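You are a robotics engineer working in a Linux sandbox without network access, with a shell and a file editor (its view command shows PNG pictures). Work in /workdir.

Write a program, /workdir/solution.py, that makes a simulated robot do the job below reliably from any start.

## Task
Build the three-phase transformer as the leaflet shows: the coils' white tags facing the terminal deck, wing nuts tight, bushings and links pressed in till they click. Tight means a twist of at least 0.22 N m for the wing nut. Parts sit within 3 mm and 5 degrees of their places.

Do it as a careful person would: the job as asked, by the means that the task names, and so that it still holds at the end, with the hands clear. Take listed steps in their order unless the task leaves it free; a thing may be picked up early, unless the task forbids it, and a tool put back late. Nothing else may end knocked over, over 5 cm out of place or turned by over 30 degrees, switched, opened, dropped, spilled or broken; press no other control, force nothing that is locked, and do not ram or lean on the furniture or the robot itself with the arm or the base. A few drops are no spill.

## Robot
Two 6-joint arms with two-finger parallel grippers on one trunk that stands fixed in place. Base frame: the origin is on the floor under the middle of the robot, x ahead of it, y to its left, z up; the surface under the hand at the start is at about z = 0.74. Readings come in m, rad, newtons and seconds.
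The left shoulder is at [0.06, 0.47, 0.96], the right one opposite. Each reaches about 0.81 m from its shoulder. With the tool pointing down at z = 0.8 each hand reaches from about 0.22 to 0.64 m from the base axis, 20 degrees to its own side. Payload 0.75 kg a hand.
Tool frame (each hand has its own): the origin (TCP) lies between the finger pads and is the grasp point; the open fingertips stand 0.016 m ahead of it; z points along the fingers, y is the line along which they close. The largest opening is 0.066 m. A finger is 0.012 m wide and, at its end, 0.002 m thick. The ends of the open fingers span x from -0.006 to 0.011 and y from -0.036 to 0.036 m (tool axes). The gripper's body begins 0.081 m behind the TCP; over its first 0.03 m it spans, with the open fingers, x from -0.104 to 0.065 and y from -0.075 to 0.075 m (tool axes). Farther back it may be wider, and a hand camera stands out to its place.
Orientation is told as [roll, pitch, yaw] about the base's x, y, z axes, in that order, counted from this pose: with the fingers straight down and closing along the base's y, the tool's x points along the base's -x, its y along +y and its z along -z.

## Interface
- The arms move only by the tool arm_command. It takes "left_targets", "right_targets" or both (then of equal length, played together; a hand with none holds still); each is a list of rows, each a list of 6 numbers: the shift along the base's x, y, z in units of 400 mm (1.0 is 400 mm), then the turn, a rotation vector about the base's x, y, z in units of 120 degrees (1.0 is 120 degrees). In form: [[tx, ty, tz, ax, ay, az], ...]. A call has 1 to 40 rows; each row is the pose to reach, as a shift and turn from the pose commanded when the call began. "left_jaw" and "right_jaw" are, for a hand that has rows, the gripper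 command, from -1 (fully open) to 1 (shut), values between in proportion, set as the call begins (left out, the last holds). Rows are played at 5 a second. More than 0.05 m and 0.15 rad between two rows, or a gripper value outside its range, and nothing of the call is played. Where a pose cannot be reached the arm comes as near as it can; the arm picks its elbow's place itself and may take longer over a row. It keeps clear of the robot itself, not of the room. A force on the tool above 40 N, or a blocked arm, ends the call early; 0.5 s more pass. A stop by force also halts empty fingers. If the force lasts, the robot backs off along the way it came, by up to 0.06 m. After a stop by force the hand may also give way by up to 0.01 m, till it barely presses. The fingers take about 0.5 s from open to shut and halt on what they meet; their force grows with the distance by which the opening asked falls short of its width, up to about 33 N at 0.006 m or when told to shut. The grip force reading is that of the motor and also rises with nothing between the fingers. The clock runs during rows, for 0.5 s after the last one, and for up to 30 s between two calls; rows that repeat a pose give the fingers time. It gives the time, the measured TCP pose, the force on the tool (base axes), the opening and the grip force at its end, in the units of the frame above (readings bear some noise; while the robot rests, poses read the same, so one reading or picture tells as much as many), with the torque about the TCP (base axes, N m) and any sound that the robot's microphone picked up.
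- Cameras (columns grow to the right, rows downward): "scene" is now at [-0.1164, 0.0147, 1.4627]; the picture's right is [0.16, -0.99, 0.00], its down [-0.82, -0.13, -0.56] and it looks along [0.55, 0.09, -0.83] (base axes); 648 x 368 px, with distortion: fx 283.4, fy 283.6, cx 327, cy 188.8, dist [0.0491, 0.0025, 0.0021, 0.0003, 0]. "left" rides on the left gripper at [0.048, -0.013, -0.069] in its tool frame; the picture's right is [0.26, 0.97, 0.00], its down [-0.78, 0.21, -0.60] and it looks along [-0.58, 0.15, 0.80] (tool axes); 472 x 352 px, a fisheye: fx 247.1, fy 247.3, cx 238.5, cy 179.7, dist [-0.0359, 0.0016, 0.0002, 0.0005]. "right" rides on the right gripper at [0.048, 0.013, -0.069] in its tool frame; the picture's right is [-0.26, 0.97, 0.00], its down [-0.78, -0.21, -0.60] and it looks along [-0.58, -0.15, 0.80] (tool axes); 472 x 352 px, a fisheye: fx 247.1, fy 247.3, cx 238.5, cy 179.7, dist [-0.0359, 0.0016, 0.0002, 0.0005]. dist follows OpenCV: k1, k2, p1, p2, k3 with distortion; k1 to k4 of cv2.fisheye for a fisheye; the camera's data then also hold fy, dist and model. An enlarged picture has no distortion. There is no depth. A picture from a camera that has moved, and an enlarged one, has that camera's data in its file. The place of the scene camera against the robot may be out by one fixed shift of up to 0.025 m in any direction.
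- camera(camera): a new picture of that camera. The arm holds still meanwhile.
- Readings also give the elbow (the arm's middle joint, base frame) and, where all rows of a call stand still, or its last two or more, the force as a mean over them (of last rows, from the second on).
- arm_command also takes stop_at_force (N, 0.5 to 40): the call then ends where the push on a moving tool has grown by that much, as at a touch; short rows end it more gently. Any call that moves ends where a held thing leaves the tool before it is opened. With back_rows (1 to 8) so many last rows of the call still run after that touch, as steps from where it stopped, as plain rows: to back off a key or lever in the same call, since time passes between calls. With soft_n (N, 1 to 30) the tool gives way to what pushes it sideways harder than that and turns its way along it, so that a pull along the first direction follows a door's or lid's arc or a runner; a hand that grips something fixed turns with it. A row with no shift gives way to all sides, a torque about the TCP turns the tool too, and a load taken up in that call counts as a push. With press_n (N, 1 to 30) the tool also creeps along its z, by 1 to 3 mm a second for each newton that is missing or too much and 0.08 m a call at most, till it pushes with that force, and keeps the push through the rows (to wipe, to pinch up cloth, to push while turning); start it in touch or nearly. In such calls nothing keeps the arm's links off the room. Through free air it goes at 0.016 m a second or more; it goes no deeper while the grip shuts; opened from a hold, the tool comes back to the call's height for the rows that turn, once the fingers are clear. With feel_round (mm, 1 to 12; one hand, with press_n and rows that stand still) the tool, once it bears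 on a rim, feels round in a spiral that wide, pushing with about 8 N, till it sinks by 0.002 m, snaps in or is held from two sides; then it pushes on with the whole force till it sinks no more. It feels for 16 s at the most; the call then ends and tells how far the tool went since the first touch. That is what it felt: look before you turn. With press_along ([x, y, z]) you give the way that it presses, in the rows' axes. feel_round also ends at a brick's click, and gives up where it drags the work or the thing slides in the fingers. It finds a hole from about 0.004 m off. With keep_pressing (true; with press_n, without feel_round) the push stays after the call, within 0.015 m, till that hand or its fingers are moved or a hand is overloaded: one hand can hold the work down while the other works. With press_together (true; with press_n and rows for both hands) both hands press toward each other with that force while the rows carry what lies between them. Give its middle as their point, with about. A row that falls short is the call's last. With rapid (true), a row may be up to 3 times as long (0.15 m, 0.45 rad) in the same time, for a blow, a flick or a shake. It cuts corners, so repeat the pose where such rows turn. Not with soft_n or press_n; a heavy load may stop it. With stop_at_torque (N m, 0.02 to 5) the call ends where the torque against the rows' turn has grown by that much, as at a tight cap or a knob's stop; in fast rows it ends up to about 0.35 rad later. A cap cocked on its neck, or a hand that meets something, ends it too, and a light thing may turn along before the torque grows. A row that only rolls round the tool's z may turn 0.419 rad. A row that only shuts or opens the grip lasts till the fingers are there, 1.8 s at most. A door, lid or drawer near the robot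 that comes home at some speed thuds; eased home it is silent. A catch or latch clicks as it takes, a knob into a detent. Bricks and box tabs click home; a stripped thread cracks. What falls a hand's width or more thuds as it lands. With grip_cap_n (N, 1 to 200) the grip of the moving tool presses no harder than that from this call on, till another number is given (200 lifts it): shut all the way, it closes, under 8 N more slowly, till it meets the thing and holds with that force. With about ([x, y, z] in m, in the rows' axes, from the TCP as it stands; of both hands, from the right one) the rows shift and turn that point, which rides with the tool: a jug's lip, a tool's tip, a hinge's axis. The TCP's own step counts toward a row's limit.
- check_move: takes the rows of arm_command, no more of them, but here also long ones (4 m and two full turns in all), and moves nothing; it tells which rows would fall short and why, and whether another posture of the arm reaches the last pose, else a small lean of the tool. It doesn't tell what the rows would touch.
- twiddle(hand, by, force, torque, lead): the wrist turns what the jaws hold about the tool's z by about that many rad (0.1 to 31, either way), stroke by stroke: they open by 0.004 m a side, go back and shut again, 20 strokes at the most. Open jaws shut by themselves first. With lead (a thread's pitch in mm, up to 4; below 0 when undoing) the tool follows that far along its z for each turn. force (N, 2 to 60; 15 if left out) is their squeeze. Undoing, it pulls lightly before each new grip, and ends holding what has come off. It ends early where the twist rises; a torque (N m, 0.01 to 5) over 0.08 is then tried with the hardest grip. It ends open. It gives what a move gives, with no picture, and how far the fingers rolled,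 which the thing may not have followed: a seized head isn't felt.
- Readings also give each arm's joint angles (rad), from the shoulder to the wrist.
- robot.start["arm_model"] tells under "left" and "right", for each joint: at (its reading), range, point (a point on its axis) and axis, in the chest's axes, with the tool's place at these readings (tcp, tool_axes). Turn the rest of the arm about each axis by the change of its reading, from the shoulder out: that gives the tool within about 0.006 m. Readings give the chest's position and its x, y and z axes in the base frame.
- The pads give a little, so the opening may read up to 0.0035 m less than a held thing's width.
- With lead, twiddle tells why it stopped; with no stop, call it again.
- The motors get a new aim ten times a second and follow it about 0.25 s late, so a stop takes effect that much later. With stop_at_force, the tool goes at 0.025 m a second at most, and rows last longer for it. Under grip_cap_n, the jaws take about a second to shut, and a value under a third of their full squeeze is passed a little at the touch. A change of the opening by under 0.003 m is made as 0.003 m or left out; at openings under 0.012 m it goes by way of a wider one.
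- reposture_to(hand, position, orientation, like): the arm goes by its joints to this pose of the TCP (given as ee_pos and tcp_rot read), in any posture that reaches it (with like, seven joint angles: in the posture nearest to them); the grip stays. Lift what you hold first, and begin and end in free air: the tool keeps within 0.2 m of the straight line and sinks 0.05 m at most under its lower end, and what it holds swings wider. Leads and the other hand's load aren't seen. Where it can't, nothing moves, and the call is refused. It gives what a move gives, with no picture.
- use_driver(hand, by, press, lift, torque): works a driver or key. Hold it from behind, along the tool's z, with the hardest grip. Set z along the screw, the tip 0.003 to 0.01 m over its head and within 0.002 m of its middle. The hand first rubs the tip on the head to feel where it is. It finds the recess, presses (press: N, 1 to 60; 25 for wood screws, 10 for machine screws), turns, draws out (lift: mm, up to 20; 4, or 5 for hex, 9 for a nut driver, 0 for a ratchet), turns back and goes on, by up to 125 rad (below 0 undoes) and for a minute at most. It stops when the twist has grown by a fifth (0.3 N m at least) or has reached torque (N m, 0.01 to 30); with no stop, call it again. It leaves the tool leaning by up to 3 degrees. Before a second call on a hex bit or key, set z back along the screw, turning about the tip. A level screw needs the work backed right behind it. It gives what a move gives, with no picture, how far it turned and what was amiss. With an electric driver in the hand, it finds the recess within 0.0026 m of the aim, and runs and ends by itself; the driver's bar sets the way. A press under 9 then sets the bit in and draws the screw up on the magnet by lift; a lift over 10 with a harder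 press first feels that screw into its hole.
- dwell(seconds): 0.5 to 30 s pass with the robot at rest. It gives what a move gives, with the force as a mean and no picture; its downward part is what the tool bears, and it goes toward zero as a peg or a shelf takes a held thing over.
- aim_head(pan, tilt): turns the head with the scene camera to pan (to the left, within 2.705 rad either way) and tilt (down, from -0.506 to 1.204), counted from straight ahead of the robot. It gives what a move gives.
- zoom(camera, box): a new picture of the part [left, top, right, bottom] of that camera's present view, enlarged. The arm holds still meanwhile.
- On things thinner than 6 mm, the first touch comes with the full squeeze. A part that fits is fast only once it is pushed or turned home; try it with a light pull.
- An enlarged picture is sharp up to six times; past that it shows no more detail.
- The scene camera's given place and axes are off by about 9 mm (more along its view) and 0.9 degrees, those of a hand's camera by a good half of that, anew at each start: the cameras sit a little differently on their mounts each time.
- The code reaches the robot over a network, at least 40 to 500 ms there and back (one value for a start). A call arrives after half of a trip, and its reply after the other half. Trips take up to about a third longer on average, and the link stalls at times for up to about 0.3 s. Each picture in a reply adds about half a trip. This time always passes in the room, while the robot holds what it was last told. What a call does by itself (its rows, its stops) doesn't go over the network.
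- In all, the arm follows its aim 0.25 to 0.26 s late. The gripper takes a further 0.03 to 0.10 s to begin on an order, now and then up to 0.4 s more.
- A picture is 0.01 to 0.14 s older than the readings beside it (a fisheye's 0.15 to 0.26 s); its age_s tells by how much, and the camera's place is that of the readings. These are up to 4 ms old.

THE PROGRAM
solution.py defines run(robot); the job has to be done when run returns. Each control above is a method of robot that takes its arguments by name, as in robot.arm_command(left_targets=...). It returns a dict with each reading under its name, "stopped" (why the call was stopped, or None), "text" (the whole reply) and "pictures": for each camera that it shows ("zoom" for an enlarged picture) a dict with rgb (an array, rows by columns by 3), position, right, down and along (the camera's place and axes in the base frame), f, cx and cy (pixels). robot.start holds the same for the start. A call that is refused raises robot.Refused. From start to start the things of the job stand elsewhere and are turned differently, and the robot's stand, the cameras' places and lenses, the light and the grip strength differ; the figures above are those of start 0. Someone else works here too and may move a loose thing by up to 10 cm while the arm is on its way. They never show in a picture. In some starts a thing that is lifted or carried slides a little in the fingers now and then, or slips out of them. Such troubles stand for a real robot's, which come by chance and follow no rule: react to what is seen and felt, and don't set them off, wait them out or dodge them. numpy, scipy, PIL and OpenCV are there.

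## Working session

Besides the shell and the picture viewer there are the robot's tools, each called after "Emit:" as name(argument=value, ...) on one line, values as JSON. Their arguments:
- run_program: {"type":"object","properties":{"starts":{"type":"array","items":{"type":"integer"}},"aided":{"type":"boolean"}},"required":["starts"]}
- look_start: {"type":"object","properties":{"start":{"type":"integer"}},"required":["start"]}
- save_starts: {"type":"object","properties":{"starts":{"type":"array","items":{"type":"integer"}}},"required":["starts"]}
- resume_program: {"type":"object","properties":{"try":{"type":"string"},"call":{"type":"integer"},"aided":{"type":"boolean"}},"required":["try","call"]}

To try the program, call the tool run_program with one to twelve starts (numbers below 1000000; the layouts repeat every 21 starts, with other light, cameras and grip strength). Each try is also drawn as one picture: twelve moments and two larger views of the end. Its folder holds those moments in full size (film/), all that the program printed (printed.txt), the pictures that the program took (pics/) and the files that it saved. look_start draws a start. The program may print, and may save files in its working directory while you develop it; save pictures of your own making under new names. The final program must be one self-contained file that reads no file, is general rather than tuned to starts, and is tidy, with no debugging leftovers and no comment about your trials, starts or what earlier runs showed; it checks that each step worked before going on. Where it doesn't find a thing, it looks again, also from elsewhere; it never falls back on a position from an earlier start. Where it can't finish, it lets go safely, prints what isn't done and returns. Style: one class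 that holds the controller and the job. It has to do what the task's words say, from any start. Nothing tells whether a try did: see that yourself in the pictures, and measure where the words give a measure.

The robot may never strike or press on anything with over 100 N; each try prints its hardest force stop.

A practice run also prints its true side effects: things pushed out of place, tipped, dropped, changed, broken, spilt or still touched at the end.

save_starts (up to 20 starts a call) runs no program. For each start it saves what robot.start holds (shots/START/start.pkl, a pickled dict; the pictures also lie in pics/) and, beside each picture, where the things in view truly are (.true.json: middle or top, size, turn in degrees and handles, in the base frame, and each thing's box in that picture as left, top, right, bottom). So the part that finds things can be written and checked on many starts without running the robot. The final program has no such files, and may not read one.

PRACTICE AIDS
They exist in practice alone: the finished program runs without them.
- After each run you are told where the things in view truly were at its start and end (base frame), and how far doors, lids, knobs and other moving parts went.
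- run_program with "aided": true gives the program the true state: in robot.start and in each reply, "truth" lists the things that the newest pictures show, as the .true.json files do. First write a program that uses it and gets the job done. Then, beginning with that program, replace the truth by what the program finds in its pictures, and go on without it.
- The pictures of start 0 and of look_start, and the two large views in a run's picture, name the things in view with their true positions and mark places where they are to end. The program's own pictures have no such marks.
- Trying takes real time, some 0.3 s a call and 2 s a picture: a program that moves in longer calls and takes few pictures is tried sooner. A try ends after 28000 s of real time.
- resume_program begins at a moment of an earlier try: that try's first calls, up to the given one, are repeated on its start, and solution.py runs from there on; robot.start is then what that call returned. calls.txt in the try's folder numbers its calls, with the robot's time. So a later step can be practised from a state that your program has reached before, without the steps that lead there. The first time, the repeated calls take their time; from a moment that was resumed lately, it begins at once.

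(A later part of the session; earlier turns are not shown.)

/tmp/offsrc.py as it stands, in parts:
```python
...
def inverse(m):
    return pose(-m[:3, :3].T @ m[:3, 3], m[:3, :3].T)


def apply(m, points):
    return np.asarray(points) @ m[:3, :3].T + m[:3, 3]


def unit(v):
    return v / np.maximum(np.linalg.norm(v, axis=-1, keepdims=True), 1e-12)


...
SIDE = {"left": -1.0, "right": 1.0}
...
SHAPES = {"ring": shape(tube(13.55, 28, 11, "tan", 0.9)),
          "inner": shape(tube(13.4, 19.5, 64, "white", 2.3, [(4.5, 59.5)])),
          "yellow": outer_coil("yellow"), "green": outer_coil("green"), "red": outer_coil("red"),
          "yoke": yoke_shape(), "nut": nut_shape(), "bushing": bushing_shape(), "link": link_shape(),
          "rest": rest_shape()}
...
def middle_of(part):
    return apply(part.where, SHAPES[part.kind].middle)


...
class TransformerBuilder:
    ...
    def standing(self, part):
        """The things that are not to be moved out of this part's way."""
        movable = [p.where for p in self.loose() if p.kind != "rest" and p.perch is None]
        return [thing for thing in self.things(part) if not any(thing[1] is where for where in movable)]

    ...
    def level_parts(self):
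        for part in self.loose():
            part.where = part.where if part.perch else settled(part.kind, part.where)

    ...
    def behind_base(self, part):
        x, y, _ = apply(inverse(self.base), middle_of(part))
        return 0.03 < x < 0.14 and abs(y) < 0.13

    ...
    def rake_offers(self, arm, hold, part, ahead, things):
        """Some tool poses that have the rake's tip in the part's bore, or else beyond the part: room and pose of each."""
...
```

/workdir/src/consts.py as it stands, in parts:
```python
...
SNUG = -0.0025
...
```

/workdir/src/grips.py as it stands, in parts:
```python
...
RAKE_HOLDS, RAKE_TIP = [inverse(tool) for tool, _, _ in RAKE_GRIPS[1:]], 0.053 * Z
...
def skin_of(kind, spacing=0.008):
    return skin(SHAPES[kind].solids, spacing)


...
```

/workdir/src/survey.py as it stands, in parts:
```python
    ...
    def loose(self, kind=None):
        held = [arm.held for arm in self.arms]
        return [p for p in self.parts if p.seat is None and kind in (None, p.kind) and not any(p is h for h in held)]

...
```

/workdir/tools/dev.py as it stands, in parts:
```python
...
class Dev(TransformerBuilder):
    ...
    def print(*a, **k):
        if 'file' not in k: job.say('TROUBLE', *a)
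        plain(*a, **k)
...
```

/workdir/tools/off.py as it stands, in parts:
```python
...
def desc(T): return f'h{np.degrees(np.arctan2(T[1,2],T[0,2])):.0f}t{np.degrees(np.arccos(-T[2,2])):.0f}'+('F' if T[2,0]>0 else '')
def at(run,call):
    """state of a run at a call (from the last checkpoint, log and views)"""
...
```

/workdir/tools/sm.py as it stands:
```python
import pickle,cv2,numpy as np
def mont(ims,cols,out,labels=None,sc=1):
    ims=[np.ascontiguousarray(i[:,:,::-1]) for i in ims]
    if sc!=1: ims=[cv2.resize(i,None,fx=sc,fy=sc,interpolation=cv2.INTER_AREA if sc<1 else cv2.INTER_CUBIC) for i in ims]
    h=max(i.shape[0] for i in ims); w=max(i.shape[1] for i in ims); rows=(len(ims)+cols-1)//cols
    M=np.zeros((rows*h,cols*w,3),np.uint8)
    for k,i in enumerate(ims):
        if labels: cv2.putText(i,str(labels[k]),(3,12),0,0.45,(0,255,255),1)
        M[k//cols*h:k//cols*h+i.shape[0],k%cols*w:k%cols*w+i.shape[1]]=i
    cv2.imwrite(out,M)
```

```bash
cd /workdir; cat src/job.py; cat src/grips.py; cat tools/off.py; ls tools | tr '\n' ' '
```

```text
    # ------------------------------------------------------------ the job

    def inspect(self, place, part=None):
        """Look at a seat from the head and note the part that is on it; True if that part is well in its place."""
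        kind, body, home = place.kind, SHAPES[place.kind], self.base @ place.where
        for arm in self.arms:
            self.park(arm)
        view = self.scene_view(apply(home, body.middle) + (body.reach + 0.02) * CUBE + place.rise / 2 * Z)
        others, prior = self.blockers(part), belief((0.8, 0.8, 4), (3, 3, 15))
        starts = [pose(height * Z, spin(2, yaw)) for height in np.arange(0, place.rise + 0.003, 0.005)
                  for yaw in (np.arange(6) * np.pi / 6 if kind == "nut" else [0])]
        fits = [fit_part([view], kind, home @ start, home @ start, prior, others, (8, 6, 4, 3, 3)) for start in starts]
        found = max(fits, key=lambda fit: fit.score - 0.05 * ((fit.where - home)[2, 3] > 0.003))
        self.forget(part)
        if found.score < 0.45:
            return False
        error = offset(found.where, home, apply(home, body.middle))
        well = (np.linalg.norm(error[:3] * [1, 1, 0.6]) < 0.0025 and (kind == "nut" or found.where[2, 2] > np.cos(0.07))
                and (len(place.copies) > 2 or abs(error[5]) < np.radians(3.8)) and (kind not in COILS or found.tag > 0.3))
        self.parts.append(SimpleNamespace(kind=kind, where=found.where, perch=place,
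                                          seat=place if well and place.fast else None))
        return well and place.fast

    def carry_out(self, move, place=None):
        """Make a planned move, with the other arm out of the way; True if it ends on the seat."""
        self.make_room(move.arm)
        if move.stroke is not None:
            (self.rake_out if move.way == "rake" else self.slide_along)(move)
            return False
        if not self.pick(move):
            return False
        if move.release is None:
            self.set_down(move)
            return False
        try:
            {"nut": self.start_nut, "bushing": self.press_in, "link": self.press_in}.get(place.kind, self.slip_on)(move, place)
        finally:
            part = move.part
            if move.arm.held and np.linalg.norm((self.tool(move.arm) @ move.arm.grip - move.end)[:2, 3]) < 0.02:
                part.where, part.perch = self.tool(move.arm) @ move.arm.grip, place
                self.hoist(move.arm, self.lift_for(part))
                part.perch = None
        if place.kind == "nut":
            move.part.perch = place
            self.run_down(move.part, place)
        return True

    def free_hands(self):
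        """Put down what the hands hold and draw them back."""
        for arm in self.arms:
            for attempt in (self.put_away, self.put_away, self.lower):
                with suppress(*self.troubles):
                    if arm.held:
                        attempt(arm)
            if not self.parked(arm) and self.base is not None:
                self.open_from(arm, self.tool(arm), arm.opening, None)
                self.back_off(arm)

    def recover(self, place):
        """After a step has failed: empty the hands, and look again where everything is."""
        self.free_hands()
        self.survey()
        perched = [part for part in self.loose() if part.perch is place]
        if place and (perched or self.missing(place.kind)):
            self.inspect(place, *perched)

    def fill(self, place):
        """Bring a part to this seat and make it fast there, trying again in other ways if need be."""
        for _ in range(30):
            if any(part.seat is place for part in self.parts):
                return
            move = None
            try:
                if not self.loose(place.kind):
                    self.survey()
                    self.search([place.kind])
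                move = self.next_move(place)
                require(move, "no part is within reach")
                if self.carry_out(move, place):
                    require(self.inspect(place, move.part), "the part does not sit right")
            except self.troubles as trouble:
                print(f"{place.kind}: {trouble}")
                if move and move.grip is not None:
                    self.doubts[move.part.kind][move.grip] += 1.0
                self.recover(place)
        require(any(part.seat is place for part in self.parts), f"a {place.kind} could not be fitted")

    def review(self, kinds):
        """Look again at the fitted parts of these kinds, and put right any that was disturbed."""
        for part in [part for part in self.parts if part.seat and part.kind in kinds]:
            if not self.inspect(part.seat, part):
                self.fill(part.seat)

    def clear_base(self):
        """Move the parts to roomier places that would be hard to take once the build has grown."""
        for _ in range(16):
            self.level_parts()
            hemmed = [part for part in self.loose() if part.kind != "rest" and self.hemmed_in(part)]
            move = next(filter(None, map(self.plan_shift, hemmed)), None)
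            if move is None:
                return
            try:
                self.carry_out(move)
            except self.troubles as trouble:
                print(f"{move.part.kind}: {trouble}")
                self.recover(None)

    def build(self):
        try:
            require(self.calibrate(), "the base was not found")
            self.survey()
            self.search([kind for kind in KIT if kind != "rest"])
            self.clear_base()
            for place in self.seats:
                if place.kind == "yoke":
                    self.review(COILS)
                self.fill(place)
            self.review(COILS + ("bushing", "link"))
        except self.troubles as trouble:
            print(f"Stopped: {trouble}")
            self.free_hands()
        for arm in self.arms:
            self.park(arm)
        left = [place.kind for place in self.open_seats()]
        print(f"Not done: {', '.join(left)}" if left else "The transformer is built.")
# ---------------------------------------------------------------- grips and seats

WIDEST = 0.066
HAND_CAMERA = np.array([0.048, 0.0, -0.069])


def pinches(width, point, depth, yaws=(0,), cost=0.0):
    """Tool poses in a part's frame that close on it across the yaw, with the pads that deep over the point (mm)."""
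    pad = pose(np.array([-2.5, 0, -depth]) * MM)
    return [(pose(np.array(point) * MM, aimed(yaw, tilt)) @ pad, width * MM, cost)
            for yaw in yaws for tilt in np.radians(np.arange(-175, 180, 10))]


RAKE_GRIPS = [grip for grip in pinches(23.4, (0, 0, 5), 11, cost=3.0) if 0.7 < grip[0][2, 2] < 0.85]
RAKE_HOLDS, RAKE_TIP = [inverse(tool) for tool, _, _ in RAKE_GRIPS[1:]], 0.053 * Z


@cache
def grips_of(kind):
    """The ways to hold a part that keep the rest of the gripper off it."""
    quarter, all_round = (np.pi / 2,), np.arange(24) * np.pi / 12
    found = {"ring": lambda: pinches(56, (0, 0, 9), 11),
             "inner": lambda: pinches(39, (0, 0, 54), 10) + pinches(39, (0, 0, 32), 9, cost=0.3),
             "yoke": lambda: pinches(24, (0, 0, 13), 9),
             "nut": lambda: pinches(36, (0, 0, 15), 12, quarter),
             "bushing": lambda: pinches(25.6, (0, 0, 27), 11) + RAKE_GRIPS,
             "link": lambda: pinches(36, (0, 0, 16), 13, quarter)}.get(
        kind, lambda: pinches(58, (0, 0, 47), 11, all_round))()
    usable = []
    for tool, width, cost in found:
        points, margins = gripper_skin("right", int(min(width / MM + 8, 66)))
        if clearance(apply(tool, points), margins, [(SHAPES[kind], pose())]) > 0:
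            overhead = max(1 - np.linalg.norm(apply(tool, HAND_CAMERA)[:2]) / 0.04, 0)
            usable.append((tool, width, cost + overhead * (kind in ("nut", "bushing", "link"))))
    tools, widths, costs = map(np.array, zip(*usable))
    return SimpleNamespace(tools=tools, widths=widths, costs=costs)


@cache
def hooks_of(kind):
    """Tool poses in a hollow part's frame that put both fingertips, or the upper one, down its bore."""
    found, top = [], SHAPES[kind].corners[:, 2].max()
    hands = [(0, 8, 0), (np.pi, 8, 0)] + [(side * np.pi / 2, opening, side * (opening / 2 + 1))
                                          for side in (1, -1) for opening in (32, 40, 50)]
    for tilt, (roll, opening, tip), ahead in product(np.radians(np.arange(0, 70, 5)), hands, (-10, -5, 0, 7, 14)):
        points, margins = gripper_skin("right", opening)
        for depth in (14, 10, 7, 4):
            tool = (pose((ahead * MM, 0, top - depth * MM), aimed(0, tilt) @ spin(2, roll))
                    @ pose(np.array([-2.5, -tip, -16]) * MM))
            if clearance(apply(tool, points), margins, [(SHAPES[kind], pose())]) > 0.0002:
                found.append((tool, opening * MM, 0.15 * (14 - depth)))
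                break
    tools, widths, costs = map(np.array, zip(*found))
    return SimpleNamespace(tools=tools, widths=widths, costs=costs)


@cache
def skin_of(kind, spacing=0.008):
    return skin(SHAPES[kind].solids, spacing)


def rough_pinches(tools, part, span):
    """Centre these tool poses on what lies within span of them; returns them, the widths and how unsure each hold is."""
    middle, points = middle_of(part), apply(part.where, skin_of(part.kind, 0.0015 + 0.025 * SHAPES[part.kind].reach))
    points = points[np.linalg.norm((points - middle)[:, :2], axis=1) < 0.045]
    local = (points - tools[:, None, :3, 3]).astype(np.float32) @ tools[:, :3, :3].astype(np.float32)
    back = 0.016 - local[..., 2]
    inside = np.minimum(back, 0.005 + 0.3 * back - np.abs(local[..., 0] - 0.0025))
    inside[(back > 0.036) | (np.abs(local[..., 1]) > span)] = -1
    reaches, slopes, touches = [], [], []
    for side in (1, -1):
        rim, pad, core = (np.where(inside > margin, side * local[..., 1] - 0.095 * back, -1)
                          for margin in (-0.0015, 0.0, 0.003))
        near = pad > pad.max(1, keepdims=True) - 0.0007
        reaches.append(pad.max(1))
        slopes.append((rim.max(1) - core.max(1)) / 0.0045)
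        touches.append((local * near[..., None]).sum(1) / near.sum(1, keepdims=True))
    widths, slope = reaches[0] + reaches[1], np.maximum(*slopes)
    skew = np.linalg.norm((touches[0] - touches[1])[:, ::2], axis=1) / np.maximum(widths, 0.005)
    held = (tools @ pose((touches[0] + touches[1]) / 2))[:, :3, 3]
    lever = np.linalg.norm((held - middle)[:, :2], axis=1) * WEIGHTS.get(part.kind, 0.5)
    sound = (widths > 0.005) & (widths < 0.0595) & (slope < 0.7) & (skew < 1.1) & (lever < 0.06)
    return (tools @ pose(np.outer(reaches[0] - reaches[1], Y) / 2), widths,
            np.where(sound, 2 * sum(slopes) + 2 * skew + 25 * lever, np.inf))


def seat(kind, x, y, z, entry, yaw=None, releases=((0, 0),)):
    """A part's place on the base and the height of what it is threaded over (mm).

    It may be let go in any of the listed ways: so many mm short of its place and leaning by so many degrees.
    """
    where = pose(np.array([x, y, z]) * MM, spin(2, yaw or 0.0))
    ways = [SimpleNamespace(where=nudged(where, np.radians([0, 0, 0, 0, -lean, 0]), apply(where, 0.003 * Z)),
                            gap=gap * MM, lean=lean, cost=0.06 * gap + 0.4 * lean + 3 * (lean > 0)) for gap, lean in releases]
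    mouth = z + 64 if kind in COILS else LIMB_TOP if kind in ("ring", "inner") else entry
    return SimpleNamespace(kind=kind, where=where, rise=(entry - z) * MM, mouth=(mouth - z) * MM, releases=ways,
                           copies=np.array(ROUND) if yaw is None else KIT[kind].copies,
                           fast=kind not in ("nut", "bushing", "link"))


def seats_in_order():
    limbs = [(0, LIMB_TOP), (PITCH, STUD_TOP), (-PITCH, STUD_TOP)]
    slides = [(gap, 0) for gap in (0, 15, 30, 45, 60)]
    return ([seat("ring", 0, y, LIMB_FOOT, top, None, slides) for y, top in limbs]
            + [seat("inner", 0, y, LIMB_FOOT + 11, top, None, slides[:4]) for y, top in limbs]
            + [seat(kind, 0, y, LIMB_FOOT + 11, top, np.pi, slides[:4]) for kind, (y, top) in zip(COILS, limbs)]
            + [seat("yoke", 0, 0, LIMB_TOP, STUD_TOP, np.pi / 2, [(0, 0), (19, 5), (22, 10), (24, 15), (25, 20)])]
            + [seat("nut", 0, y, LIMB_TOP + 21, STUD_TOP) for y in (PITCH, -PITCH)]
            + [seat("bushing", PIN_X, y, DECK, PIN_TOP) for y in (0, PITCH, -PITCH)]
            + [seat("link", SOCKET_X, y, SOCKET_TOP, SOCKET_TOP + 8.3, np.pi / 2) for y in (34, -34)])
"""offline planner harness: s=offline(k) gives a builder with the surveyed layout k"""
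import os,sys,subprocess,pickle,time
src=''
for f in 'head kin shapes vision models consts grips finding control survey planning handling raking mounting job'.split():
    if os.path.exists(f'/workdir/src/{f}.py'): src+=open(f'/workdir/src/{f}.py').read()+'\n\n'
open('/tmp/offsrc.py','w').write(src); exec(compile(src,'/tmp/offsrc.py','exec'))
from sm import mont
np.set_printoptions(suppress=True,linewidth=170,precision=3)
def offline(k):
    st=pickle.load(open(f'/workdir/shots/{k}/start.pkl','rb')); s=TransformerBuilder(SimpleNamespace(start=st,Refused=KeyError))
    s.base,P,s.top=pickle.load(open(f'/workdir/v/lay{k}.pkl','rb')); s.fixtures=[PLATFORM,(LEAFLET,s.base)]
    s.parts=[SimpleNamespace(kind=p.kind,where=resting(p.kind,KIT[p.kind].ups[0],middle_of(p),np.arctan2(p.where[1,0],p.where[0,0])),seat=None,perch=None) for p in P]
    return s
def desc(T): return f'h{np.degrees(np.arctan2(T[1,2],T[0,2])):.0f}t{np.degrees(np.arccos(-T[2,2])):.0f}'+('F' if T[2,0]>0 else '')
def at(run,call):
    """state of a run at a call (from the last checkpoint, log and views)"""
    import glob; d=f'/workdir/runs/{run}/'; n=max(k for k in (int(f.split('_')[-1][:-4]) for f in glob.glob(d+'ckpt_*')) if k<=call)
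    s=TransformerBuilder.__new__(TransformerBuilder); vars(s).update(pickle.load(open(d+f'ckpt_{n}.pkl','rb'))); s.reserved=[]
    if n<call:
        L=pickle.load(open(d+'log.pkl','rb')); V=[v for v in pickle.load(open(d+'views.pkl','rb')) if v['n']<=call][-1]
        s.take_readings([e['reply'] for e in L[:call] if 'left_ee_pos' in e['reply']][-1])
        for a,h in zip(s.arms,V['held']):
            if h: a.held=min(s.loose(h[0]),key=lambda p:np.linalg.norm(p.where[:3,3]-s.tool(a)[:3,3])); a.grip=h[1]
    return s
_a.py ba0.py base.pkl cap.py chan.py cm.py dev.py dims.pkl e1.py e2.py e3.py e_.py ed.py err1.py err2.py err3.py err3b.py err4.py fc.py fd1.py fd2.py fd3.py fd4.py fd5.py fit1.py fit2.py fit3.py fit4.py fit5.py fr1.py fr2.py fr3.py fr4.py fr5.py fr6.py fr7.py hk.py ins.py lg.py lg2.py lib.py lv.py mini.py mont.py mp.py mp2.py nl.py nuts.py off.py ov.py pl1.py pl2.py pm.py rep.py sm.py sq.sh sv.py sw1.py sw2.py sy.sh t1.py t2.py t_.py t_f.py t_y.py tg1.py vw.py wt.py zm.py 
```

```bash
cd /workdir; cat src/control.py
```

```text
class TransformerBuilder:
    """Drives the two arms and builds the transformer."""

    def __init__(self, robot):
        self.robot = robot
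        self.troubles = (RuntimeError, robot.Refused)
        self.lenses = robot.start["pictures"]
        self.gains = {}
        self.scene_fix = pose()
        self.base = None
        self.fixtures = [PLATFORM]
        self.parts = []
        self.seats = seats_in_order()
        self.top = None
        self.sightings = []
        self.sounds = []
        self.phantoms = []
        self.reserved = []
        self.doubts = {kind: np.zeros(len(grips_of(kind).costs)) for kind in KIT if kind != "rest"}
        self.random = np.random.default_rng(0)
        self.arms = [SimpleNamespace(hand=hand, offsets=np.zeros(6), strength=SHOULDER_STRENGTH, held=None, grip=None,
                                     hold=0.0, mount=None, lens=None) for hand in SIDE]
        self.take_readings(robot.start)
        for arm in self.arms:
            arm.command = arm.motors - droop(arm.hand, arm.motors)[0]
            arm.lean = np.zeros(6)

    # ------------------------------------------------------------ readings

    def call(self, name, **arguments):
        reply = getattr(self.robot, name)(**arguments)
        if "left_ee_pos" in reply:
            self.take_readings(reply)
        if reply.get("heard"):
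            self.sounds.append(reply["heard"])
        return reply

    def take_readings(self, reply):
        for arm in self.arms:
            hand = arm.hand
            arm.motors = np.delete(reply[hand + "_joint angles"], 2)
            rotation = Rotation.from_euler("xyz", reply[hand + "_tcp_rot"]).as_matrix() @ DOWN
            self.fit_motors(arm, pose(reply[hand + "_ee_pos"], rotation), 0.0006)
            arm.opening = reply[hand + "_width"]
            arm.force, arm.torque = np.array(reply[hand + "_ft_force"]), np.array(reply[hand + "_torque"])

    @staticmethod
    def fit_motors(arm, reported, spread):
        """Refine the joint angles, known to within spread, by a reported tool pose."""
        now, rates = chain(arm.hand, arm.motors)[0], jacobian(arm.hand, arm.motors)
        weighted = rates.T @ belief(0.12, 0.03)
        arm.motors = arm.motors + np.linalg.solve(weighted @ rates + np.eye(6) / spread ** 2,
                                                  weighted @ offset(reported, now, now[:3, 3]))

    @staticmethod
    def joints(arm):
        return arm.motors + arm.offsets

    def tool(self, arm):
        return chain(arm.hand, self.joints(arm))[0]

    @staticmethod
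    def load(arm):
        return WEIGHTS.get(arm.held.kind, 0.0) if arm.held else 0.0

    def overtaxed(self, arm, q, spare=0.0):
        """Whether in this posture the shoulder can hold and lower the load, but not raise it."""
        return self.load(arm) > 0 and strain(q, self.load(arm)) > arm.strength - spare

    # ------------------------------------------------------------ moving

    def follow(self, arm, path, press=0.0, touching=False, rest=1, **options):
        """Drive the joints through these angles, allowing for droop and friction and bearing down with press newtons.

        Returns the reason for an early stop, or None.
        """
        hand, load, commands, stopped = arm.hand, self.load(arm), [], None
        first = before = self.joints(arm)
        for q in path:
            bent, play = droop(hand, q, load - press)
            if not press:
                arm.lean = np.where(np.abs(q - before) > 3e-4, np.sign(q - before), arm.lean)
            last = commands[-1] if commands else arm.command
            commands += joint_steps(hand, last, q - arm.offsets - bent + arm.lean * play, 0.048, 0.14)
            before = q
        commands += commands[-1:] * rest
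        while commands and not stopped:
            origin, batch, commands = chain(hand, arm.command)[0], commands[:40], commands[40:]
            rows = [offset(chain(hand, c)[0], origin, origin[:3, 3]) / ROW_UNITS for c in batch]
            stopped = self.call("arm_command", **{hand + "_targets": np.array(rows).tolist()}, **options)["stopped"]
            arm.command = batch[-1]
        now = self.joints(arm)
        bent, play = droop(hand, now, load)
        if stopped:
            arm.command, arm.lean = arm.motors - bent, np.zeros(6)
        elif not touching:
            driven = (np.abs(now - first) > 0.003) & (arm.lean != 0)
            arm.command = np.where(driven, arm.motors - bent + arm.lean * play, arm.command)
        if load and ("blocked" in stopped if stopped else now[1] - path[-1][1] > 0.03):
            arm.strength = np.clip(strain(now, load) - 0.3, SHOULDER_STRENGTH - 1.2, arm.strength)
        if arm.held and (arm.opening < 0.5 * arm.hold or "left the tool" in (stopped or "")):
            self.forget(arm.held)
            arm.held = None
            raise RuntimeError("the part slipped out of the fingers")
        return stopped

    def line(self, arm, goal, stride=0.012):
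        """Joint angles along the straight way to a pose; None where it leaves the arm's reach.

        Where the shoulder is too weak to rise, the elbow keeps the height and the tool strays outward.
        """
        hand, start, path = arm.hand, self.tool(arm), [self.joints(arm)]
        span = offset(goal, start, start[:3, 3])
        count = int(max(np.linalg.norm(span[:3]) / stride, np.linalg.norm(span[3:]) / 0.1)) + 1
        for i in range(count):
            tool = between(start, goal, (i + 1) / count)
            q = solve_arm(hand, tool)
            held = shoulder_held(hand, q, path[-1][1])
            path.append(held if q[1] < path[-1][1] and self.overtaxed(arm, held) else q)
            if np.isinf(awkwardness(hand, np.array([tool, chain(hand, path[-1])[0]]), 0.12)).any():
                return None
        return path[1:]

    def glide(self, arm, goal, stride=0.012, **options):
        """Move straight to a pose; True if nothing stopped the arm."""
        path = self.line(arm, goal, stride)
        return path is not None and not self.follow(arm, path, **options)

    def settle(self, arm, goal, tolerance):
        """Move to a pose and correct what is left, a few times at most; True if it ends within twice the tolerance."""
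        for _ in range(3):
            self.glide(arm, goal, 0.005)
            miss = np.linalg.norm((goal - self.tool(arm))[:3, 3])
            if miss < tolerance:
                break
        return miss < 2 * tolerance

    def set_jaws(self, arm, opening):
        jaw = float(np.clip(1 - opening / 0.033, -1, 1))
        self.call("arm_command", **{arm.hand + "_targets": [[0.0] * 6] * 2, arm.hand + "_jaw": jaw})

    # ------------------------------------------------------------ finding a way

    def things(self, without=None):
        """Every shape that stands in the room, with its pose."""
        held = [arm.held for arm in self.arms]
        parts = [p for p in self.parts if p is not without and not any(p is h for h in held)]
        return self.fixtures + [(BASE, self.base)] + [(SHAPES[p.kind], p.where) for p in parts]

    @staticmethod
    def room(arm, q, opening, things, limit, load=None):
        """How clear the gripper, the forearm and a load's points stay of these things, and of the table."""
        points, margins = gripper_skin(arm.hand, int(np.ceil(opening / MM / 2)) * 2)
        if load is not None:
            points, margins = np.vstack([points, load]), np.r_[margins, np.full(len(load), 0.002)]
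        tool, joints, _ = chain(arm.hand, q)
        points = apply(tool, points)
        above = (points[:, 2] - TABLE - margins).min()
        if above < -0.01:
            return above, above
        forearm = clearance(np.linspace(joints[2], joints[3], 12), np.full(12, 0.035), things, limit)
        return clearance(points, margins, things, forearm), above

    def way_test(self, arm, ends, room):
        """A test of whether the way between two postures keeps that room from things, or less of it near the ends."""
        hand, things = arm.hand, self.things()
        load = apply(arm.grip, skin_of(arm.held.kind)) if arm.held else None

        def room_at(q):
            return min(self.room(arm, q, arm.opening, things, room, load))

        gaps = [(chain(hand, q)[0][:3, 3], room_at(q)) for q in ends]

        def free(first, last):
            steps = joint_steps(hand, first, last, 0.014, 0.08)
            if last[1] < first[1] - 0.003 and any(self.overtaxed(arm, q) for q in [first] + steps):
                return False
            for q in steps:
                place = chain(hand, q)[0][:3, 3]
                wanted = min(gap - 0.001 + 0.1 * np.linalg.norm(place - end) for end, gap in gaps)
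                if room_at(q) < min(wanted, 0.9 * room):
                    return False
            return True

        return free

    def route(self, arm, goal, room):
        """Joint angles along a free way to a posture; None if none is found."""
        start = self.joints(arm)
        free = self.way_test(arm, (start, goal), room)

        def raised(q, lift, fold, jitter=0.0):
            step = [0, -lift - 0.5 * fold, fold, 0, 0, 0] + jitter * self.random.normal(size=6)
            if self.overtaxed(arm, start):
                step[1:3] = 0, -lift
            return permitted(q + step)

        ways = [(0, 0, 0), (0.1, 0, 0), (0.2, 0, 0), (0.33, 0, 0), (0.15, 0.3, 0), (0.3, 0.3, 0), (0.45, 0.1, 0), (0.3, 0.6, 0)]
        ways += [(self.random.uniform(0.05, 0.6), self.random.uniform(-0.2, 0.7), 0.08) for _ in range(35)]
        exits, entries = [], []
        for way in ways:
            out, into = (raised(q, *way) if way[0] else q for q in (start, goal))
            new_exits = [out] if free(start, out) else []
            new_entries = [into] if free(into, goal) else []
            pairs = list(product(new_exits, entries)) + list(product(exits + new_exits, new_entries))
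            exits, entries = exits + new_exits, entries + new_entries
            for out, into in pairs[-6:]:
                if free(out, into):
                    legs = [(start, out), (out, into), (into, goal)]
                    return [q for a, b in legs if a is not b for q in joint_steps(arm.hand, a, b) + [b]]
        return None

    def travel(self, arm, goal, room=0.012):
        """Go to a posture through free air, if need be with less room to spare; True on arrival."""
        path = self.route(arm, goal, room) or self.route(arm, goal, room / 3)
        return path is not None and not self.follow(arm, path, rest=0)

    def parked(self, arm):
        return np.abs(PARKED[arm.hand] - self.joints(arm)).max() < 0.15

    def park(self, arm):
        goal = PARKED[arm.hand]
        if self.parked(arm):
            return True
        if self.base is None:
            return not self.follow(arm, joint_steps(arm.hand, self.joints(arm), goal))
        return self.travel(arm, goal)

    def make_room(self, arm):
        require(all(other is arm or self.park(other) for other in self.arms), "the other arm is in the way")

    # ------------------------------------------------------------ looking

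    def scene_view(self, points):
        """An enlarged picture of these points from the head."""
        lens = self.lenses["scene"]
        box = frame_box(lens, self.scene_fix @ camera_pose(lens), points)
        picture = self.call("zoom", camera="scene", box=box.tolist())["pictures"]["zoom"]
        if "scene" not in self.gains:
            self.gains["scene"] = table_gains(picture["rgb"])
        return make_view(picture, self.scene_fix @ camera_pose(picture), self.gains["scene"])

    def hand_view(self, arm, points):
        """An enlarged picture of these points from the hand."""
        box = frame_box(self.lenses[arm.hand], self.tool(arm) @ arm.lens, points)
        picture = self.call("zoom", camera=arm.hand, box=box.tolist())["pictures"]["zoom"]
        self.fit_motors(arm, camera_pose(picture) @ inverse(arm.mount), 0.02)
        return make_view(picture, self.tool(arm) @ arm.lens, self.gains[arm.hand])

    def blockers(self, without=None):
        """What may hide an outline: the parts, the fingers and what they hold."""
        found = [(body, where, 0.001) for body, where in self.things(without)[len(self.fixtures):]]
        for arm in self.arms:
            found.append((fingers_shape(round(arm.opening / MM)), self.tool(arm), 0.001))
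            if arm.held and arm.held is not without:
                found.append((SHAPES[arm.held.kind], self.tool(arm) @ arm.grip, 0.002))
        return [entry for entry in found if entry[0] is not without]

    # ------------------------------------------------------------ calibration

    def calibrate_lens(self, arm, opening):
        """Find where the hand's camera truly sits, by the fingers in its picture."""
        self.follow(arm, [self.joints(arm)], rest=0)
        self.set_jaws(arm, opening)
        picture = self.call("zoom", camera=arm.hand, box=[118, 70, 358, 290])["pictures"]["zoom"]
        before = chain(arm.hand, arm.motors)[0]
        self.call("dwell", seconds=0.5)
        arm.mount = inverse(between(before, chain(arm.hand, arm.motors)[0], 0.5)) @ camera_pose(picture)
        self.gains[arm.hand] = table_gains(self.lenses[arm.hand]["rgb"])
        view, fingers = make_view(picture, arm.mount, self.gains[arm.hand]), shape(*finger_pieces(arm.opening))
        starts = [slide(view, fingers, pose(depth * arm.mount[:3, 2]), 0.014)[0] for depth in np.arange(-4, 5) * 0.004]
        found = max((refine([view], fingers, start, pose(), belief(5, 0.5), (), (14, 10, 6, 4, 3, 3)) for start in starts),
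                    key=lambda fit: fit.score)
        arm.lens = inverse(found.where) @ arm.mount
        return found.score

    def sight_base(self, arm, radius):
        """Look at the base from the hand and keep the sighting for the calibration."""
        view = self.hand_view(arm, apply(self.base, BASE.corners * 1.15))
        others, where = self.blockers(BASE), self.base
        for reach in (radius, radius / 4):
            where = slide(view, BASE, where, reach, others)[0]
        found = refine([view], BASE, where, where, belief(20, 4), others, (12, 10, 8, 6, 4, 3, 3))
        if found.score > 0.55 and found.support > 120:
            self.sightings.append((arm, arm.motors, inverse(found.where) @ self.tool(arm)))
            self.fit_offsets()
        return found

    def fit_offsets(self):
        """Fit the joints' zero errors and the base's place to all sightings."""
        guess = self.base

        def placed(x):
            return pose((*(guess[:2, 3] + x[:2]), TABLE), spin(2, x[2] + turn_of(guess)[2]))

        def misses(x):
            offsets, rows = dict(zip(SIDE, x[3:].reshape(2, 6))), []
            for arm, motors, tool_in_base in self.sightings:
                tool = chain(arm.hand, motors + offsets[arm.hand])[0]
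                rows.append(offset(placed(x) @ tool_in_base, tool, tool[:3, 3]) / ([0.0006] * 3 + [0.003] * 3))
            return np.r_[np.ravel(rows), x / np.r_[0.03, 0.03, 0.1, np.tile([0.01, 0.02, 0.02, 0.06, 0.06, 0.1], 2)]]

        start = np.r_[np.zeros(3), self.arms[0].offsets, self.arms[1].offsets]
        best = least_squares(misses, start, loss="soft_l1", f_scale=2.0, x_scale=0.01).x
        self.base = placed(best)
        for arm, offsets in zip(self.arms, best[3:].reshape(2, 6)):
            arm.offsets = offsets

    def outlooks(self, arm, point, tilts):
        """Postures, with the tool's tilt in this range, from which the hand's camera looks at the point."""
        side, things, found = SIDE[arm.hand], self.things(), []
        for _ in range(1500):
            heading, tilt, roll, distance = self.random.uniform((-0.5, tilts[0], -0.5, 0.18), (1.7, tilts[1], 0.5, 0.3))
            rotation = spin(2, side * heading) @ spin(1, -tilt) @ spin(0, roll) @ DOWN
            sight = rotation @ arm.lens[:3, :3] @ unit(np.r_[self.random.uniform((-0.35, -0.4), (0.35, 0.0)), 1])
            tool = pose(point - distance * sight - rotation @ arm.lens[:3, 3], rotation)
            q = solve_arm(arm.hand, tool)
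            if awkwardness(arm.hand, tool) < 1.0 and min(self.room(arm, q, WIDEST, things, 0.04)) > 0.035:
                found.append(q)
        return np.array(found)

    def calibrate_arm(self, arm):
        """Look at the base with the wrist in postures as unlike as may be."""
        self.set_jaws(arm, WIDEST)
        found = self.outlooks(arm, apply(self.base, (-0.04, 0, 0.05)), (-0.1, 1.1))
        chosen = [found[np.argmin(np.linalg.norm(found - found.mean(0), axis=1))]]
        while len(chosen) < 8:
            chosen.append(found[np.argmax(np.linalg.norm(found[:, None] - np.array(chosen), axis=2).min(1))])
        for q in chosen[:1] + sorted(chosen[1:], key=lambda q: q[3]):
            if self.travel(arm, q, 0.035):
                self.sight_base(arm, 0.012 if self.sighted(arm) > 1 else 0.035)
        return self.sighted(arm) >= 4

    def sighted(self, arm):
        return sum(entry[0] is arm for entry in self.sightings)
```

```bash
cd /workdir; cat src/survey.py; cat tools/t_.py | head -50; cat tools/chan.py | head -70; ls runs/032_start11 runs/033_start15 | head -60 | tr '\n' ' '
```

```text
    # ------------------------------------------------------------ surveying the table

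    def find_base(self):
        """Look for the base from the head, in several directions if need be."""
        for pan in (0.0, 0.25, -0.25):
            self.call("aim_head", pan=pan, tilt=0.9)
            self.lenses = dict(self.lenses, scene=self.call("camera", camera="scene")["pictures"]["scene"])
            view = self.scene_view(np.array(list(product((0.36, 0.8), pan + np.array([-0.38, 0.38]), (TABLE, 0.85)))))
            eye, fits = view.where[:3, 3], []
            tries = [slide(view, BASE, pose((x, pan + y, TABLE)), 0.035)
                     for x, y in product(np.arange(0.44, 0.75, 0.06), np.arange(-0.27, 0.28, 0.06))]
            for where, _ in sorted(tries, key=lambda entry: -entry[1])[:5]:
                where = pose(eye + (where[:3, 3] - eye) * (TABLE - eye[2]) / (where[2, 3] - eye[2]))
                fits.append(refine([view], BASE, where, where, belief((30, 30, 1), (0.5, 0.5, 15)), (), (6, 5, 4, 3, 3)))
            best = max(fits, key=lambda fit: fit.support)
            if best.score > 0.55 and best.support > 150:
                self.base = pose((*best.where[:2, 3], TABLE), spin(2, turn_of(best.where)[2]))
                return True
        return False

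    def calibrate(self):
        """Learn where the base stands and how far the arms' and the cameras' readings are out."""
        if not (all(self.park(arm) for arm in self.arms) and self.find_base()):
            return False
        self.fixtures = [PLATFORM, (LEAFLET, self.base), (CLUTTER, pose())]
        for arm in self.arms:
            if not any(self.calibrate_lens(arm, opening) > least for opening, least in ((0.04, 0.8), (0.026, 0.8), (0.04, 0.6))):
                return False
        for arm in self.arms:
            if not (any(self.calibrate_arm(arm) for _ in range(3)) and self.park(arm)):
                return False
        self.fixtures = [PLATFORM, (LEAFLET, self.base)]
        view, where = self.scene_view(apply(self.base, BASE.corners * 1.4)), self.base
        for radius in (0.05, 0.012):
            where = slide(view, BASE, where, radius)[0]
        found = refine([view], BASE, where, where, belief(20, 0.9), (), (10, 8, 6, 4, 3, 3))
        self.scene_fix = self.base @ inverse(found.where)
        return found.score > 0.5

    def loose(self, kind=None):
        held = [arm.held for arm in self.arms]
        return [p for p in self.parts if p.seat is None and kind in (None, p.kind) and not any(p is h for h in held)]

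    def missing(self, kind):
        return KIT[kind].count - sum(part.kind == kind for part in self.parts)

    def forget(self, part):
        self.parts = [p for p in self.parts if p is not part]

    def gather(self, views):
        """Add the parts that these views show and that are not known yet."""
        for usual, kind in product((True, False), KIT):
            if self.missing(kind):
                others = self.blockers() + [(*fixture, 0.0) for fixture in self.fixtures if fixture[0] is not CLUTTER]
                false = [part for part in self.phantoms if part.kind == kind]
                for fit in seek(views, kind, self.missing(kind) + len(false), self.top, others,
                                KIT[kind].ups[:1] if usual else KIT[kind].ups):
                    disproved = sum(np.linalg.norm(middle_of(fit) - middle_of(part)) < 0.012
                                    and abs(fit.where[:3, 2] @ part.where[:3, 2]) > 0.9 for part in false)
                    if self.missing(kind) and disproved < 2 and fit.merit > 0.6 * usual:
                        self.parts.append(SimpleNamespace(kind=kind, where=fit.where, perch=None, seat=None))

    def survey(self):
        """Look over the whole table from the head and bring the list of loose parts up to date."""
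        for arm in self.arms:
            self.park(arm)
        views = [self.scene_view(np.array(list(product(xs, (y - 0.22, y + 0.22), (TABLE, TABLE + 0.06)))))
                 for xs in ((0.18, 0.52), (0.46, 0.82)) for y in (-0.51, -0.17, 0.17, 0.51)]
        if self.top is None:
            self.top = table_top(views)
        for part in self.loose():
            body, others, middle = SHAPES[part.kind], self.blockers(part), middle_of(part)
            view = max(views, key=lambda v: (v.size / 2 - np.abs(project(v, middle)[0] - v.size / 2)).min())
            found = refine([view], body, part.where, part.where, belief(3, 3), others, (6, 4, 3, 3))
            if found.score < 0.45 and found.count > 0.4 * len(outline(view, body, part.where).index):
                self.forget(part)
        self.gather(views)

    def look_down(self, arm, point, halves):
        """Add the parts that the hand's camera shows, from as steeply above as may be, in a box round the point."""
        postures = self.outlooks(arm, point, (-0.6, 0.7))
        slants = [unit((chain(arm.hand, q)[0] @ arm.lens)[:3, 3] - point)[2] for q in postures]
        if slants and self.travel(arm, postures[np.argmax(slants)], 0.025):
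            self.gather([self.hand_view(arm, point + CUBE * halves)])

    def search(self, kinds):
        """Look from the hands, behind the base first, till no part of these kinds is missing."""
        points = [apply(self.base, (0.075, y, 0)) for y in (-0.07, 0.07)]
        points += [np.array([x, y, TABLE]) for y in (-0.17, -0.44, 0.17, 0.44) for x in (0.62, 0.36)]
        known, self.fixtures = self.fixtures, self.fixtures + [(CLUTTER, pose())]
        for point in points:
            if not any(map(self.missing, kinds)):
                break
            arm, other = sorted(self.arms, key=lambda arm: SIDE[arm.hand] * point[1])
            self.park(other)
            self.set_jaws(arm, WIDEST)
            self.look_down(arm, point, (0.14, 0.15, 0))
        self.fixtures = known
from off import *
print([round(np.degrees(np.arctan2(h[0,2],h[2,2]))) for h in [inverse(t) for t,_,_ in RAKE_GRIPS]], len(grips_of('bushing').costs))
for run,call in (('032_start11',58),('033_start14',62),('033_start15',58),('033_start18',63),('033_start19',59),('032_start21',60)):
    try: s=at(run,call)
    except Exception as e: print(run,e); continue
    s.level_parts()
    for p in s.loose():
        if not s.behind_base(p): continue
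        for arm in s.arms:
          for tool,_,_ in RAKE_GRIPS:
            h=inverse(tool); t=time.time(); m=s.plan_rake(p,s.standing(p),[(arm,h)])
            if m: print(run,p.kind,(middle_of(p)*1000).round(),arm.hand,round(np.degrees(np.arctan2(h[0,2],h[2,2]))),f'{m.cost:.1f}',desc(m.take),desc(m.path[-1]),(m.stroke*1000).round(),len(m.entry),len(m.leaving),f'{s.rake_room(arm,h,m.take,s.things())*1000:.1f}',f'{time.time()-t:.0f}s',flush=True)
"""signed-distance grid of base+leaflet (base frame), vectorised feasibility"""
from off import *
from scipy.ndimage import distance_transform_edt as edt
import os
G0=np.array([-0.16,-0.30,-0.03]); GS=0.0015; GN=np.array([280,400,220])
def make():
    g=np.stack(np.meshgrid(*[np.arange(n) for n in GN],indexing='ij'),-1).astype(np.float32)*GS+G0
    occ=g[...,2]<0
    for body in (BASE,LEAFLET):
        for P,m,h in zip(body.planes,body.middles,body.halves):
            lo=np.clip(((m-h-G0)/GS).astype(int)-1,0,GN); hi=np.clip(((m+h-G0)/GS).astype(int)+2,0,GN); sl=tuple(slice(a,b) for a,b in zip(lo,hi))
            sub=g[sl]; ins=np.ones(sub.shape[:3],bool)
            for p in P: ins&=(sub@p[:3]+p[3])<=0
            occ[sl]|=ins
    d=np.where(occ,-(edt(occ)-0.5),edt(~occ)-0.5)*GS
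    return d.astype(np.float32)
if os.path.exists('/tmp/sdf.npy'): D=np.load('/tmp/sdf.npy')
else: D=make(); np.save('/tmp/sdf.npy',D)
def gap(tools,pts,mar,base):
    T=(inverse(base)@tools).astype(np.float32); out=[]
    for t in np.array_split(T,max(len(T)//400,1)):
        P=pts.astype(np.float32)@np.swapaxes(t[:,:3,:3],1,2)+t[:,None,:3,3]
        c=np.clip(np.rint((P-G0)/GS).astype(np.int32),0,GN-1)
        out.append((D[c[...,0],c[...,1],c[...,2]]-mar).min(1))
    return np.concatenate(out)
def reach_ok(hand,T,bend=0.25,sh=0.0375):
    q=solve_arm(hand,T)
    return (q[:,2]-ELBOW_SET>bend)&(q[:,4]>0.2)&(HIGH[1]-q[:,1]>sh)&(np.minimum(q-LOW,HIGH-q)[:,[0,2,3,4,5]].min(1)>0.1)
def scan(base,tip,hand,openings=(0,),n=60000,rg=np.random.default_rng(0),bend=0.25,sh=0.0375,maxn=2500,ext=0.0):
    res=[]
    for o in openings:
        pts,mar=gripper_skin(hand,o)
        for side in ((0,) if o<10 else (1,-1)):
            yaw,roll,tilt=rg.uniform((-2,-np.pi,0),(2,np.pi,1.4),(n,3)).T
            axes=aimed(yaw,tilt)@spin(2,roll)
            T=pose(tip-axes@(0.0025,side*(o/2+1)*MM,0.016+ext),axes)
            ok=np.nonzero(reach_ok(hand,T,bend,sh))[0][:maxn]
            if len(ok):
                g=gap(T[ok],pts,mar,base)
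                res+=[(a,o,side,round(np.degrees(yaw[i])),round(np.degrees(tilt[i])),round(np.degrees(roll[i])),T[i]) for a,i in zip(g,ok)]
    res.sort(key=lambda e:-e[0]); return res
def show(r): return f'{sum(e[0]>0 for e in r):4d} '+(' '.join(f'({e[0]*1000:.0f} o{e[1]} h{e[3]} t{e[4]} r{e[5]})' for e in r[:2]))
def best(base,tip,hand,opening,point,bend=0.25,sh=0.0375,rg=np.random.default_rng(0),extra=None,starts=4):
    """max clearance over orientations with tool point `point` at tip"""
    pts,mar=gripper_skin(hand,opening)
    keep=np.zeros(len(pts),bool); keep[rg.choice(len(pts),900,replace=False)]=True
    if extra is not None: pts=np.vstack([pts,extra]); mar=np.r_[mar,np.zeros(len(extra))]; keep=np.r_[keep,np.ones(len(extra),bool)]
    def mk(a): ax=aimed(a[:,0],a[:,1])@spin(2,a[:,2]); return pose(tip-ax@point,ax)
    a=rg.uniform((-2,0,-np.pi),(2,1.6,np.pi),(40000,3)); a=a[reach_ok(hand,mk(a),bend,sh)][:900]
    if not len(a): return (-0.099,)+(0,0,0)
    g=gap(mk(a),pts[keep],mar[keep],base); top=a[np.argsort(-g)[:starts*3]]
    for sg in (0.12,0.06,0.03):
        c=(top[:,None]+rg.normal(size=(len(top),14,3))*sg*[1,1,2]); c[:,0]=top
        T=mk(c.reshape(-1,3)); g=np.where(reach_ok(hand,T,bend,sh),gap(T,pts,mar,base),-1).reshape(len(top),-1)
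        top=c[np.arange(len(top)),g.argmax(1)]; g=g.max(1); o=np.argsort(-g)[:starts]; top,g=top[o],g[o]
    return (g[0],*np.degrees(top[0]).round())
def fmt(r): return f'{r[0]*1000:3.0f}(h{r[1]:.0f} t{r[2]:.0f} r{r[3]:.0f})'
runs/032_start11: calls.txt ckpt_105.pkl ckpt_135.pkl ckpt_159.pkl ckpt_182.pkl ckpt_206.pkl ckpt_210.pkl ckpt_226.pkl ckpt_260.pkl ckpt_283.pkl ckpt_299.pkl ckpt_337.pkl ckpt_356.pkl ckpt_392.pkl ckpt_426.pkl ckpt_58.pkl ckpt_651.pkl ckpt_775.pkl ckpt_806.pkl ckpt_82.pkl ckpt_840.pkl ckpt_892.pkl ckpt_922.pkl ckpt_938.pkl film film.png log.pkl pics printed.txt say.txt solution.py views.pkl  runs/033_start15: calls.txt ckpt_115.pkl ckpt_132.pkl ckpt_161.pkl ckpt_177.pkl ckpt_201.pkl ckpt_223.pkl ckpt_241.pkl ckpt_263.pkl ckpt_281.pkl ckpt_298.pkl ckpt_329.pkl ckpt_352.pkl ckpt_383.pkl ckpt_422.pkl ckpt_439.pkl ckpt_467.pkl ckpt_492.pkl ckpt_535.pkl ckpt_565.pkl ckpt_59.pkl ckpt_618.pkl ckpt_645.pkl ckpt_661.pkl ckpt_711.pkl 
```

```bash
cd /workdir/tools; cat > t_.py <<'EOF'
from off import *
for run,call in (('032_start11',58),('033_start15',59)):
    s=at(run,call); s.level_parts()
    print(run,'base',s.base[:3,3])
    for p in s.loose():
        if not s.behind_base(p): continue
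        pts=apply(inverse(s.base)@p.where,skin_of(p.kind,0.004))
        print(p.kind,(middle_of(p)*1000).round(),'in base',(pts.min(0)*1000).round(),(pts.max(0)*1000).round(),'axis',p.where[:3,2].round(2),'x',p.where[:3,0].round(2))
        things=s.standing(p)
        for arm in s.arms:
          for h in RAKE_HOLDS:
            way=(apply(s.base,(0.07,-0.17*SIDE[arm.hand],0))-middle_of(p))*[1,1,0]
            SN=SNUG; 
            import off; off.SNUG=-0.05
            t=time.time(); o=s.rake_offers(arm,h,p,unit(way),things+[(SHAPES[p.kind],p.where)])
            o2=s.rake_offers(arm,h,p,unit(way),things)
            off.SNUG=SN
            print(' ',arm.hand,round(np.degrees(np.arctan2(h[2,0],h[2,2]))),[f'{r*1000:.1f} {desc(T)} {(apply(inverse(s.base)@T@h,RAKE_TIP)*1000).round()}' for r,T in o[:2]],'| nopart',[f'{r*1000:.1f}' for r,T in o2[:2]],f'{time.time()-t:.0f}s',flush=True)
EOF
timeout 500 python t_.py 2>&1 | cut -c1-220 | head -60
```

```text
032_start11 base [0.57  0.027 0.74 ]
nut [622.  44. 748.] in base [39. -3. -0.] [69. 32. 16.] axis [ 0.86 -0.5   0.  ] x [0.5  0.86 0.  ]
  left -45 ['-0.0 h-14t58 [ 49. -12.   6.]', '-0.0 h-16t59 [ 49. -15.   6.]'] | nopart ['0.7', '0.2'] 14s
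  left 45 ['-2.1 h-11t50F [ 49. -10.   6.]', '-3.0 h-20t46F [ 49. -12.   6.]'] | nopart ['-1.8', '-2.9'] 11s
  left 35 ['-1.1 h-10t48F [ 49. -11.   6.]', '-0.8 h-8t48F [49. -9.  6.]'] | nopart ['-0.2', '-1.0'] 12s
  right -45 [] | nopart [] 0s
  right 45 [] | nopart [] 0s
  right 35 ['-11.7 h33t67F [50. 39.  6.]', '-12.0 h54t70F [50. 38.  6.]'] | nopart ['-11.3', '-11.4'] 1s
033_start15 base [ 0.572 -0.077  0.74 ]
inner [651.  29. 772.] in base [61. 86. -0.] [100. 125.  64.] axis [0. 0. 1.] x [1. 0. 0.]
  left -45 ['-0.1 h-33t45 [ 81. 105.  50.]', '-0.1 h-40t45 [ 81. 105.  50.]'] | nopart ['10.0', '10.0'] 8s
  left 45 ['-0.0 h-24t47F [ 81. 105.  50.]', '-0.1 h-25t48F [ 81. 105.  50.]'] | nopart ['10.0', '10.0'] 7s
  left 35 ['-1.4 h-22t43F [ 81. 105.  50.]', '-1.3 h-49t42F [ 81. 105.  50.]'] | nopart ['10.0', '10.0'] 7s
  right -45 ['-3.0 h42t56 [ 81. 105.  50.]', '-3.0 h46t55 [ 81. 105.  50.]'] | nopart ['1.8', '1.8'] 11s
  right 45 ['-3.0 h27t57F [ 81. 105.  50.]', '-3.1 h33t56F [ 81. 105.  50.]'] | nopart ['1.8', '1.2'] 11s
  right 35 ['-4.1 h24t60F [ 81. 105.  50.]', '-4.1 h24t61F [ 81. 105.  50.]'] | nopart ['1.6', '1.4'] 11s
nut [ 652. -113.  748.] in base [ 67. -53.  -0.] [ 96. -16.  16.] axis [ 0.92  0.4  -0.  ] x [-0.4   0.92  0.  ]
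  left -45 [] | nopart [] 0s
  left 45 [] | nopart [] 0s
  left 35 [] | nopart [] 0s
  right -45 ['1.1 h33t37 [82. -1.  6.]', '1.1 h32t36 [82. -4.  6.]'] | nopart ['2.0', '2.0'] 12s
  right 45 ['-0.7 h66t56F [82. -3.  6.]', '-1.1 h65t59F [82. -3.  6.]'] | nopart ['1.9', '1.8'] 10s
  right 35 ['0.1 h25t34F [82. -1.  6.]', '-0.2 h67t51F [82. -2.  6.]'] | nopart ['2.2', '1.9'] 11s
```

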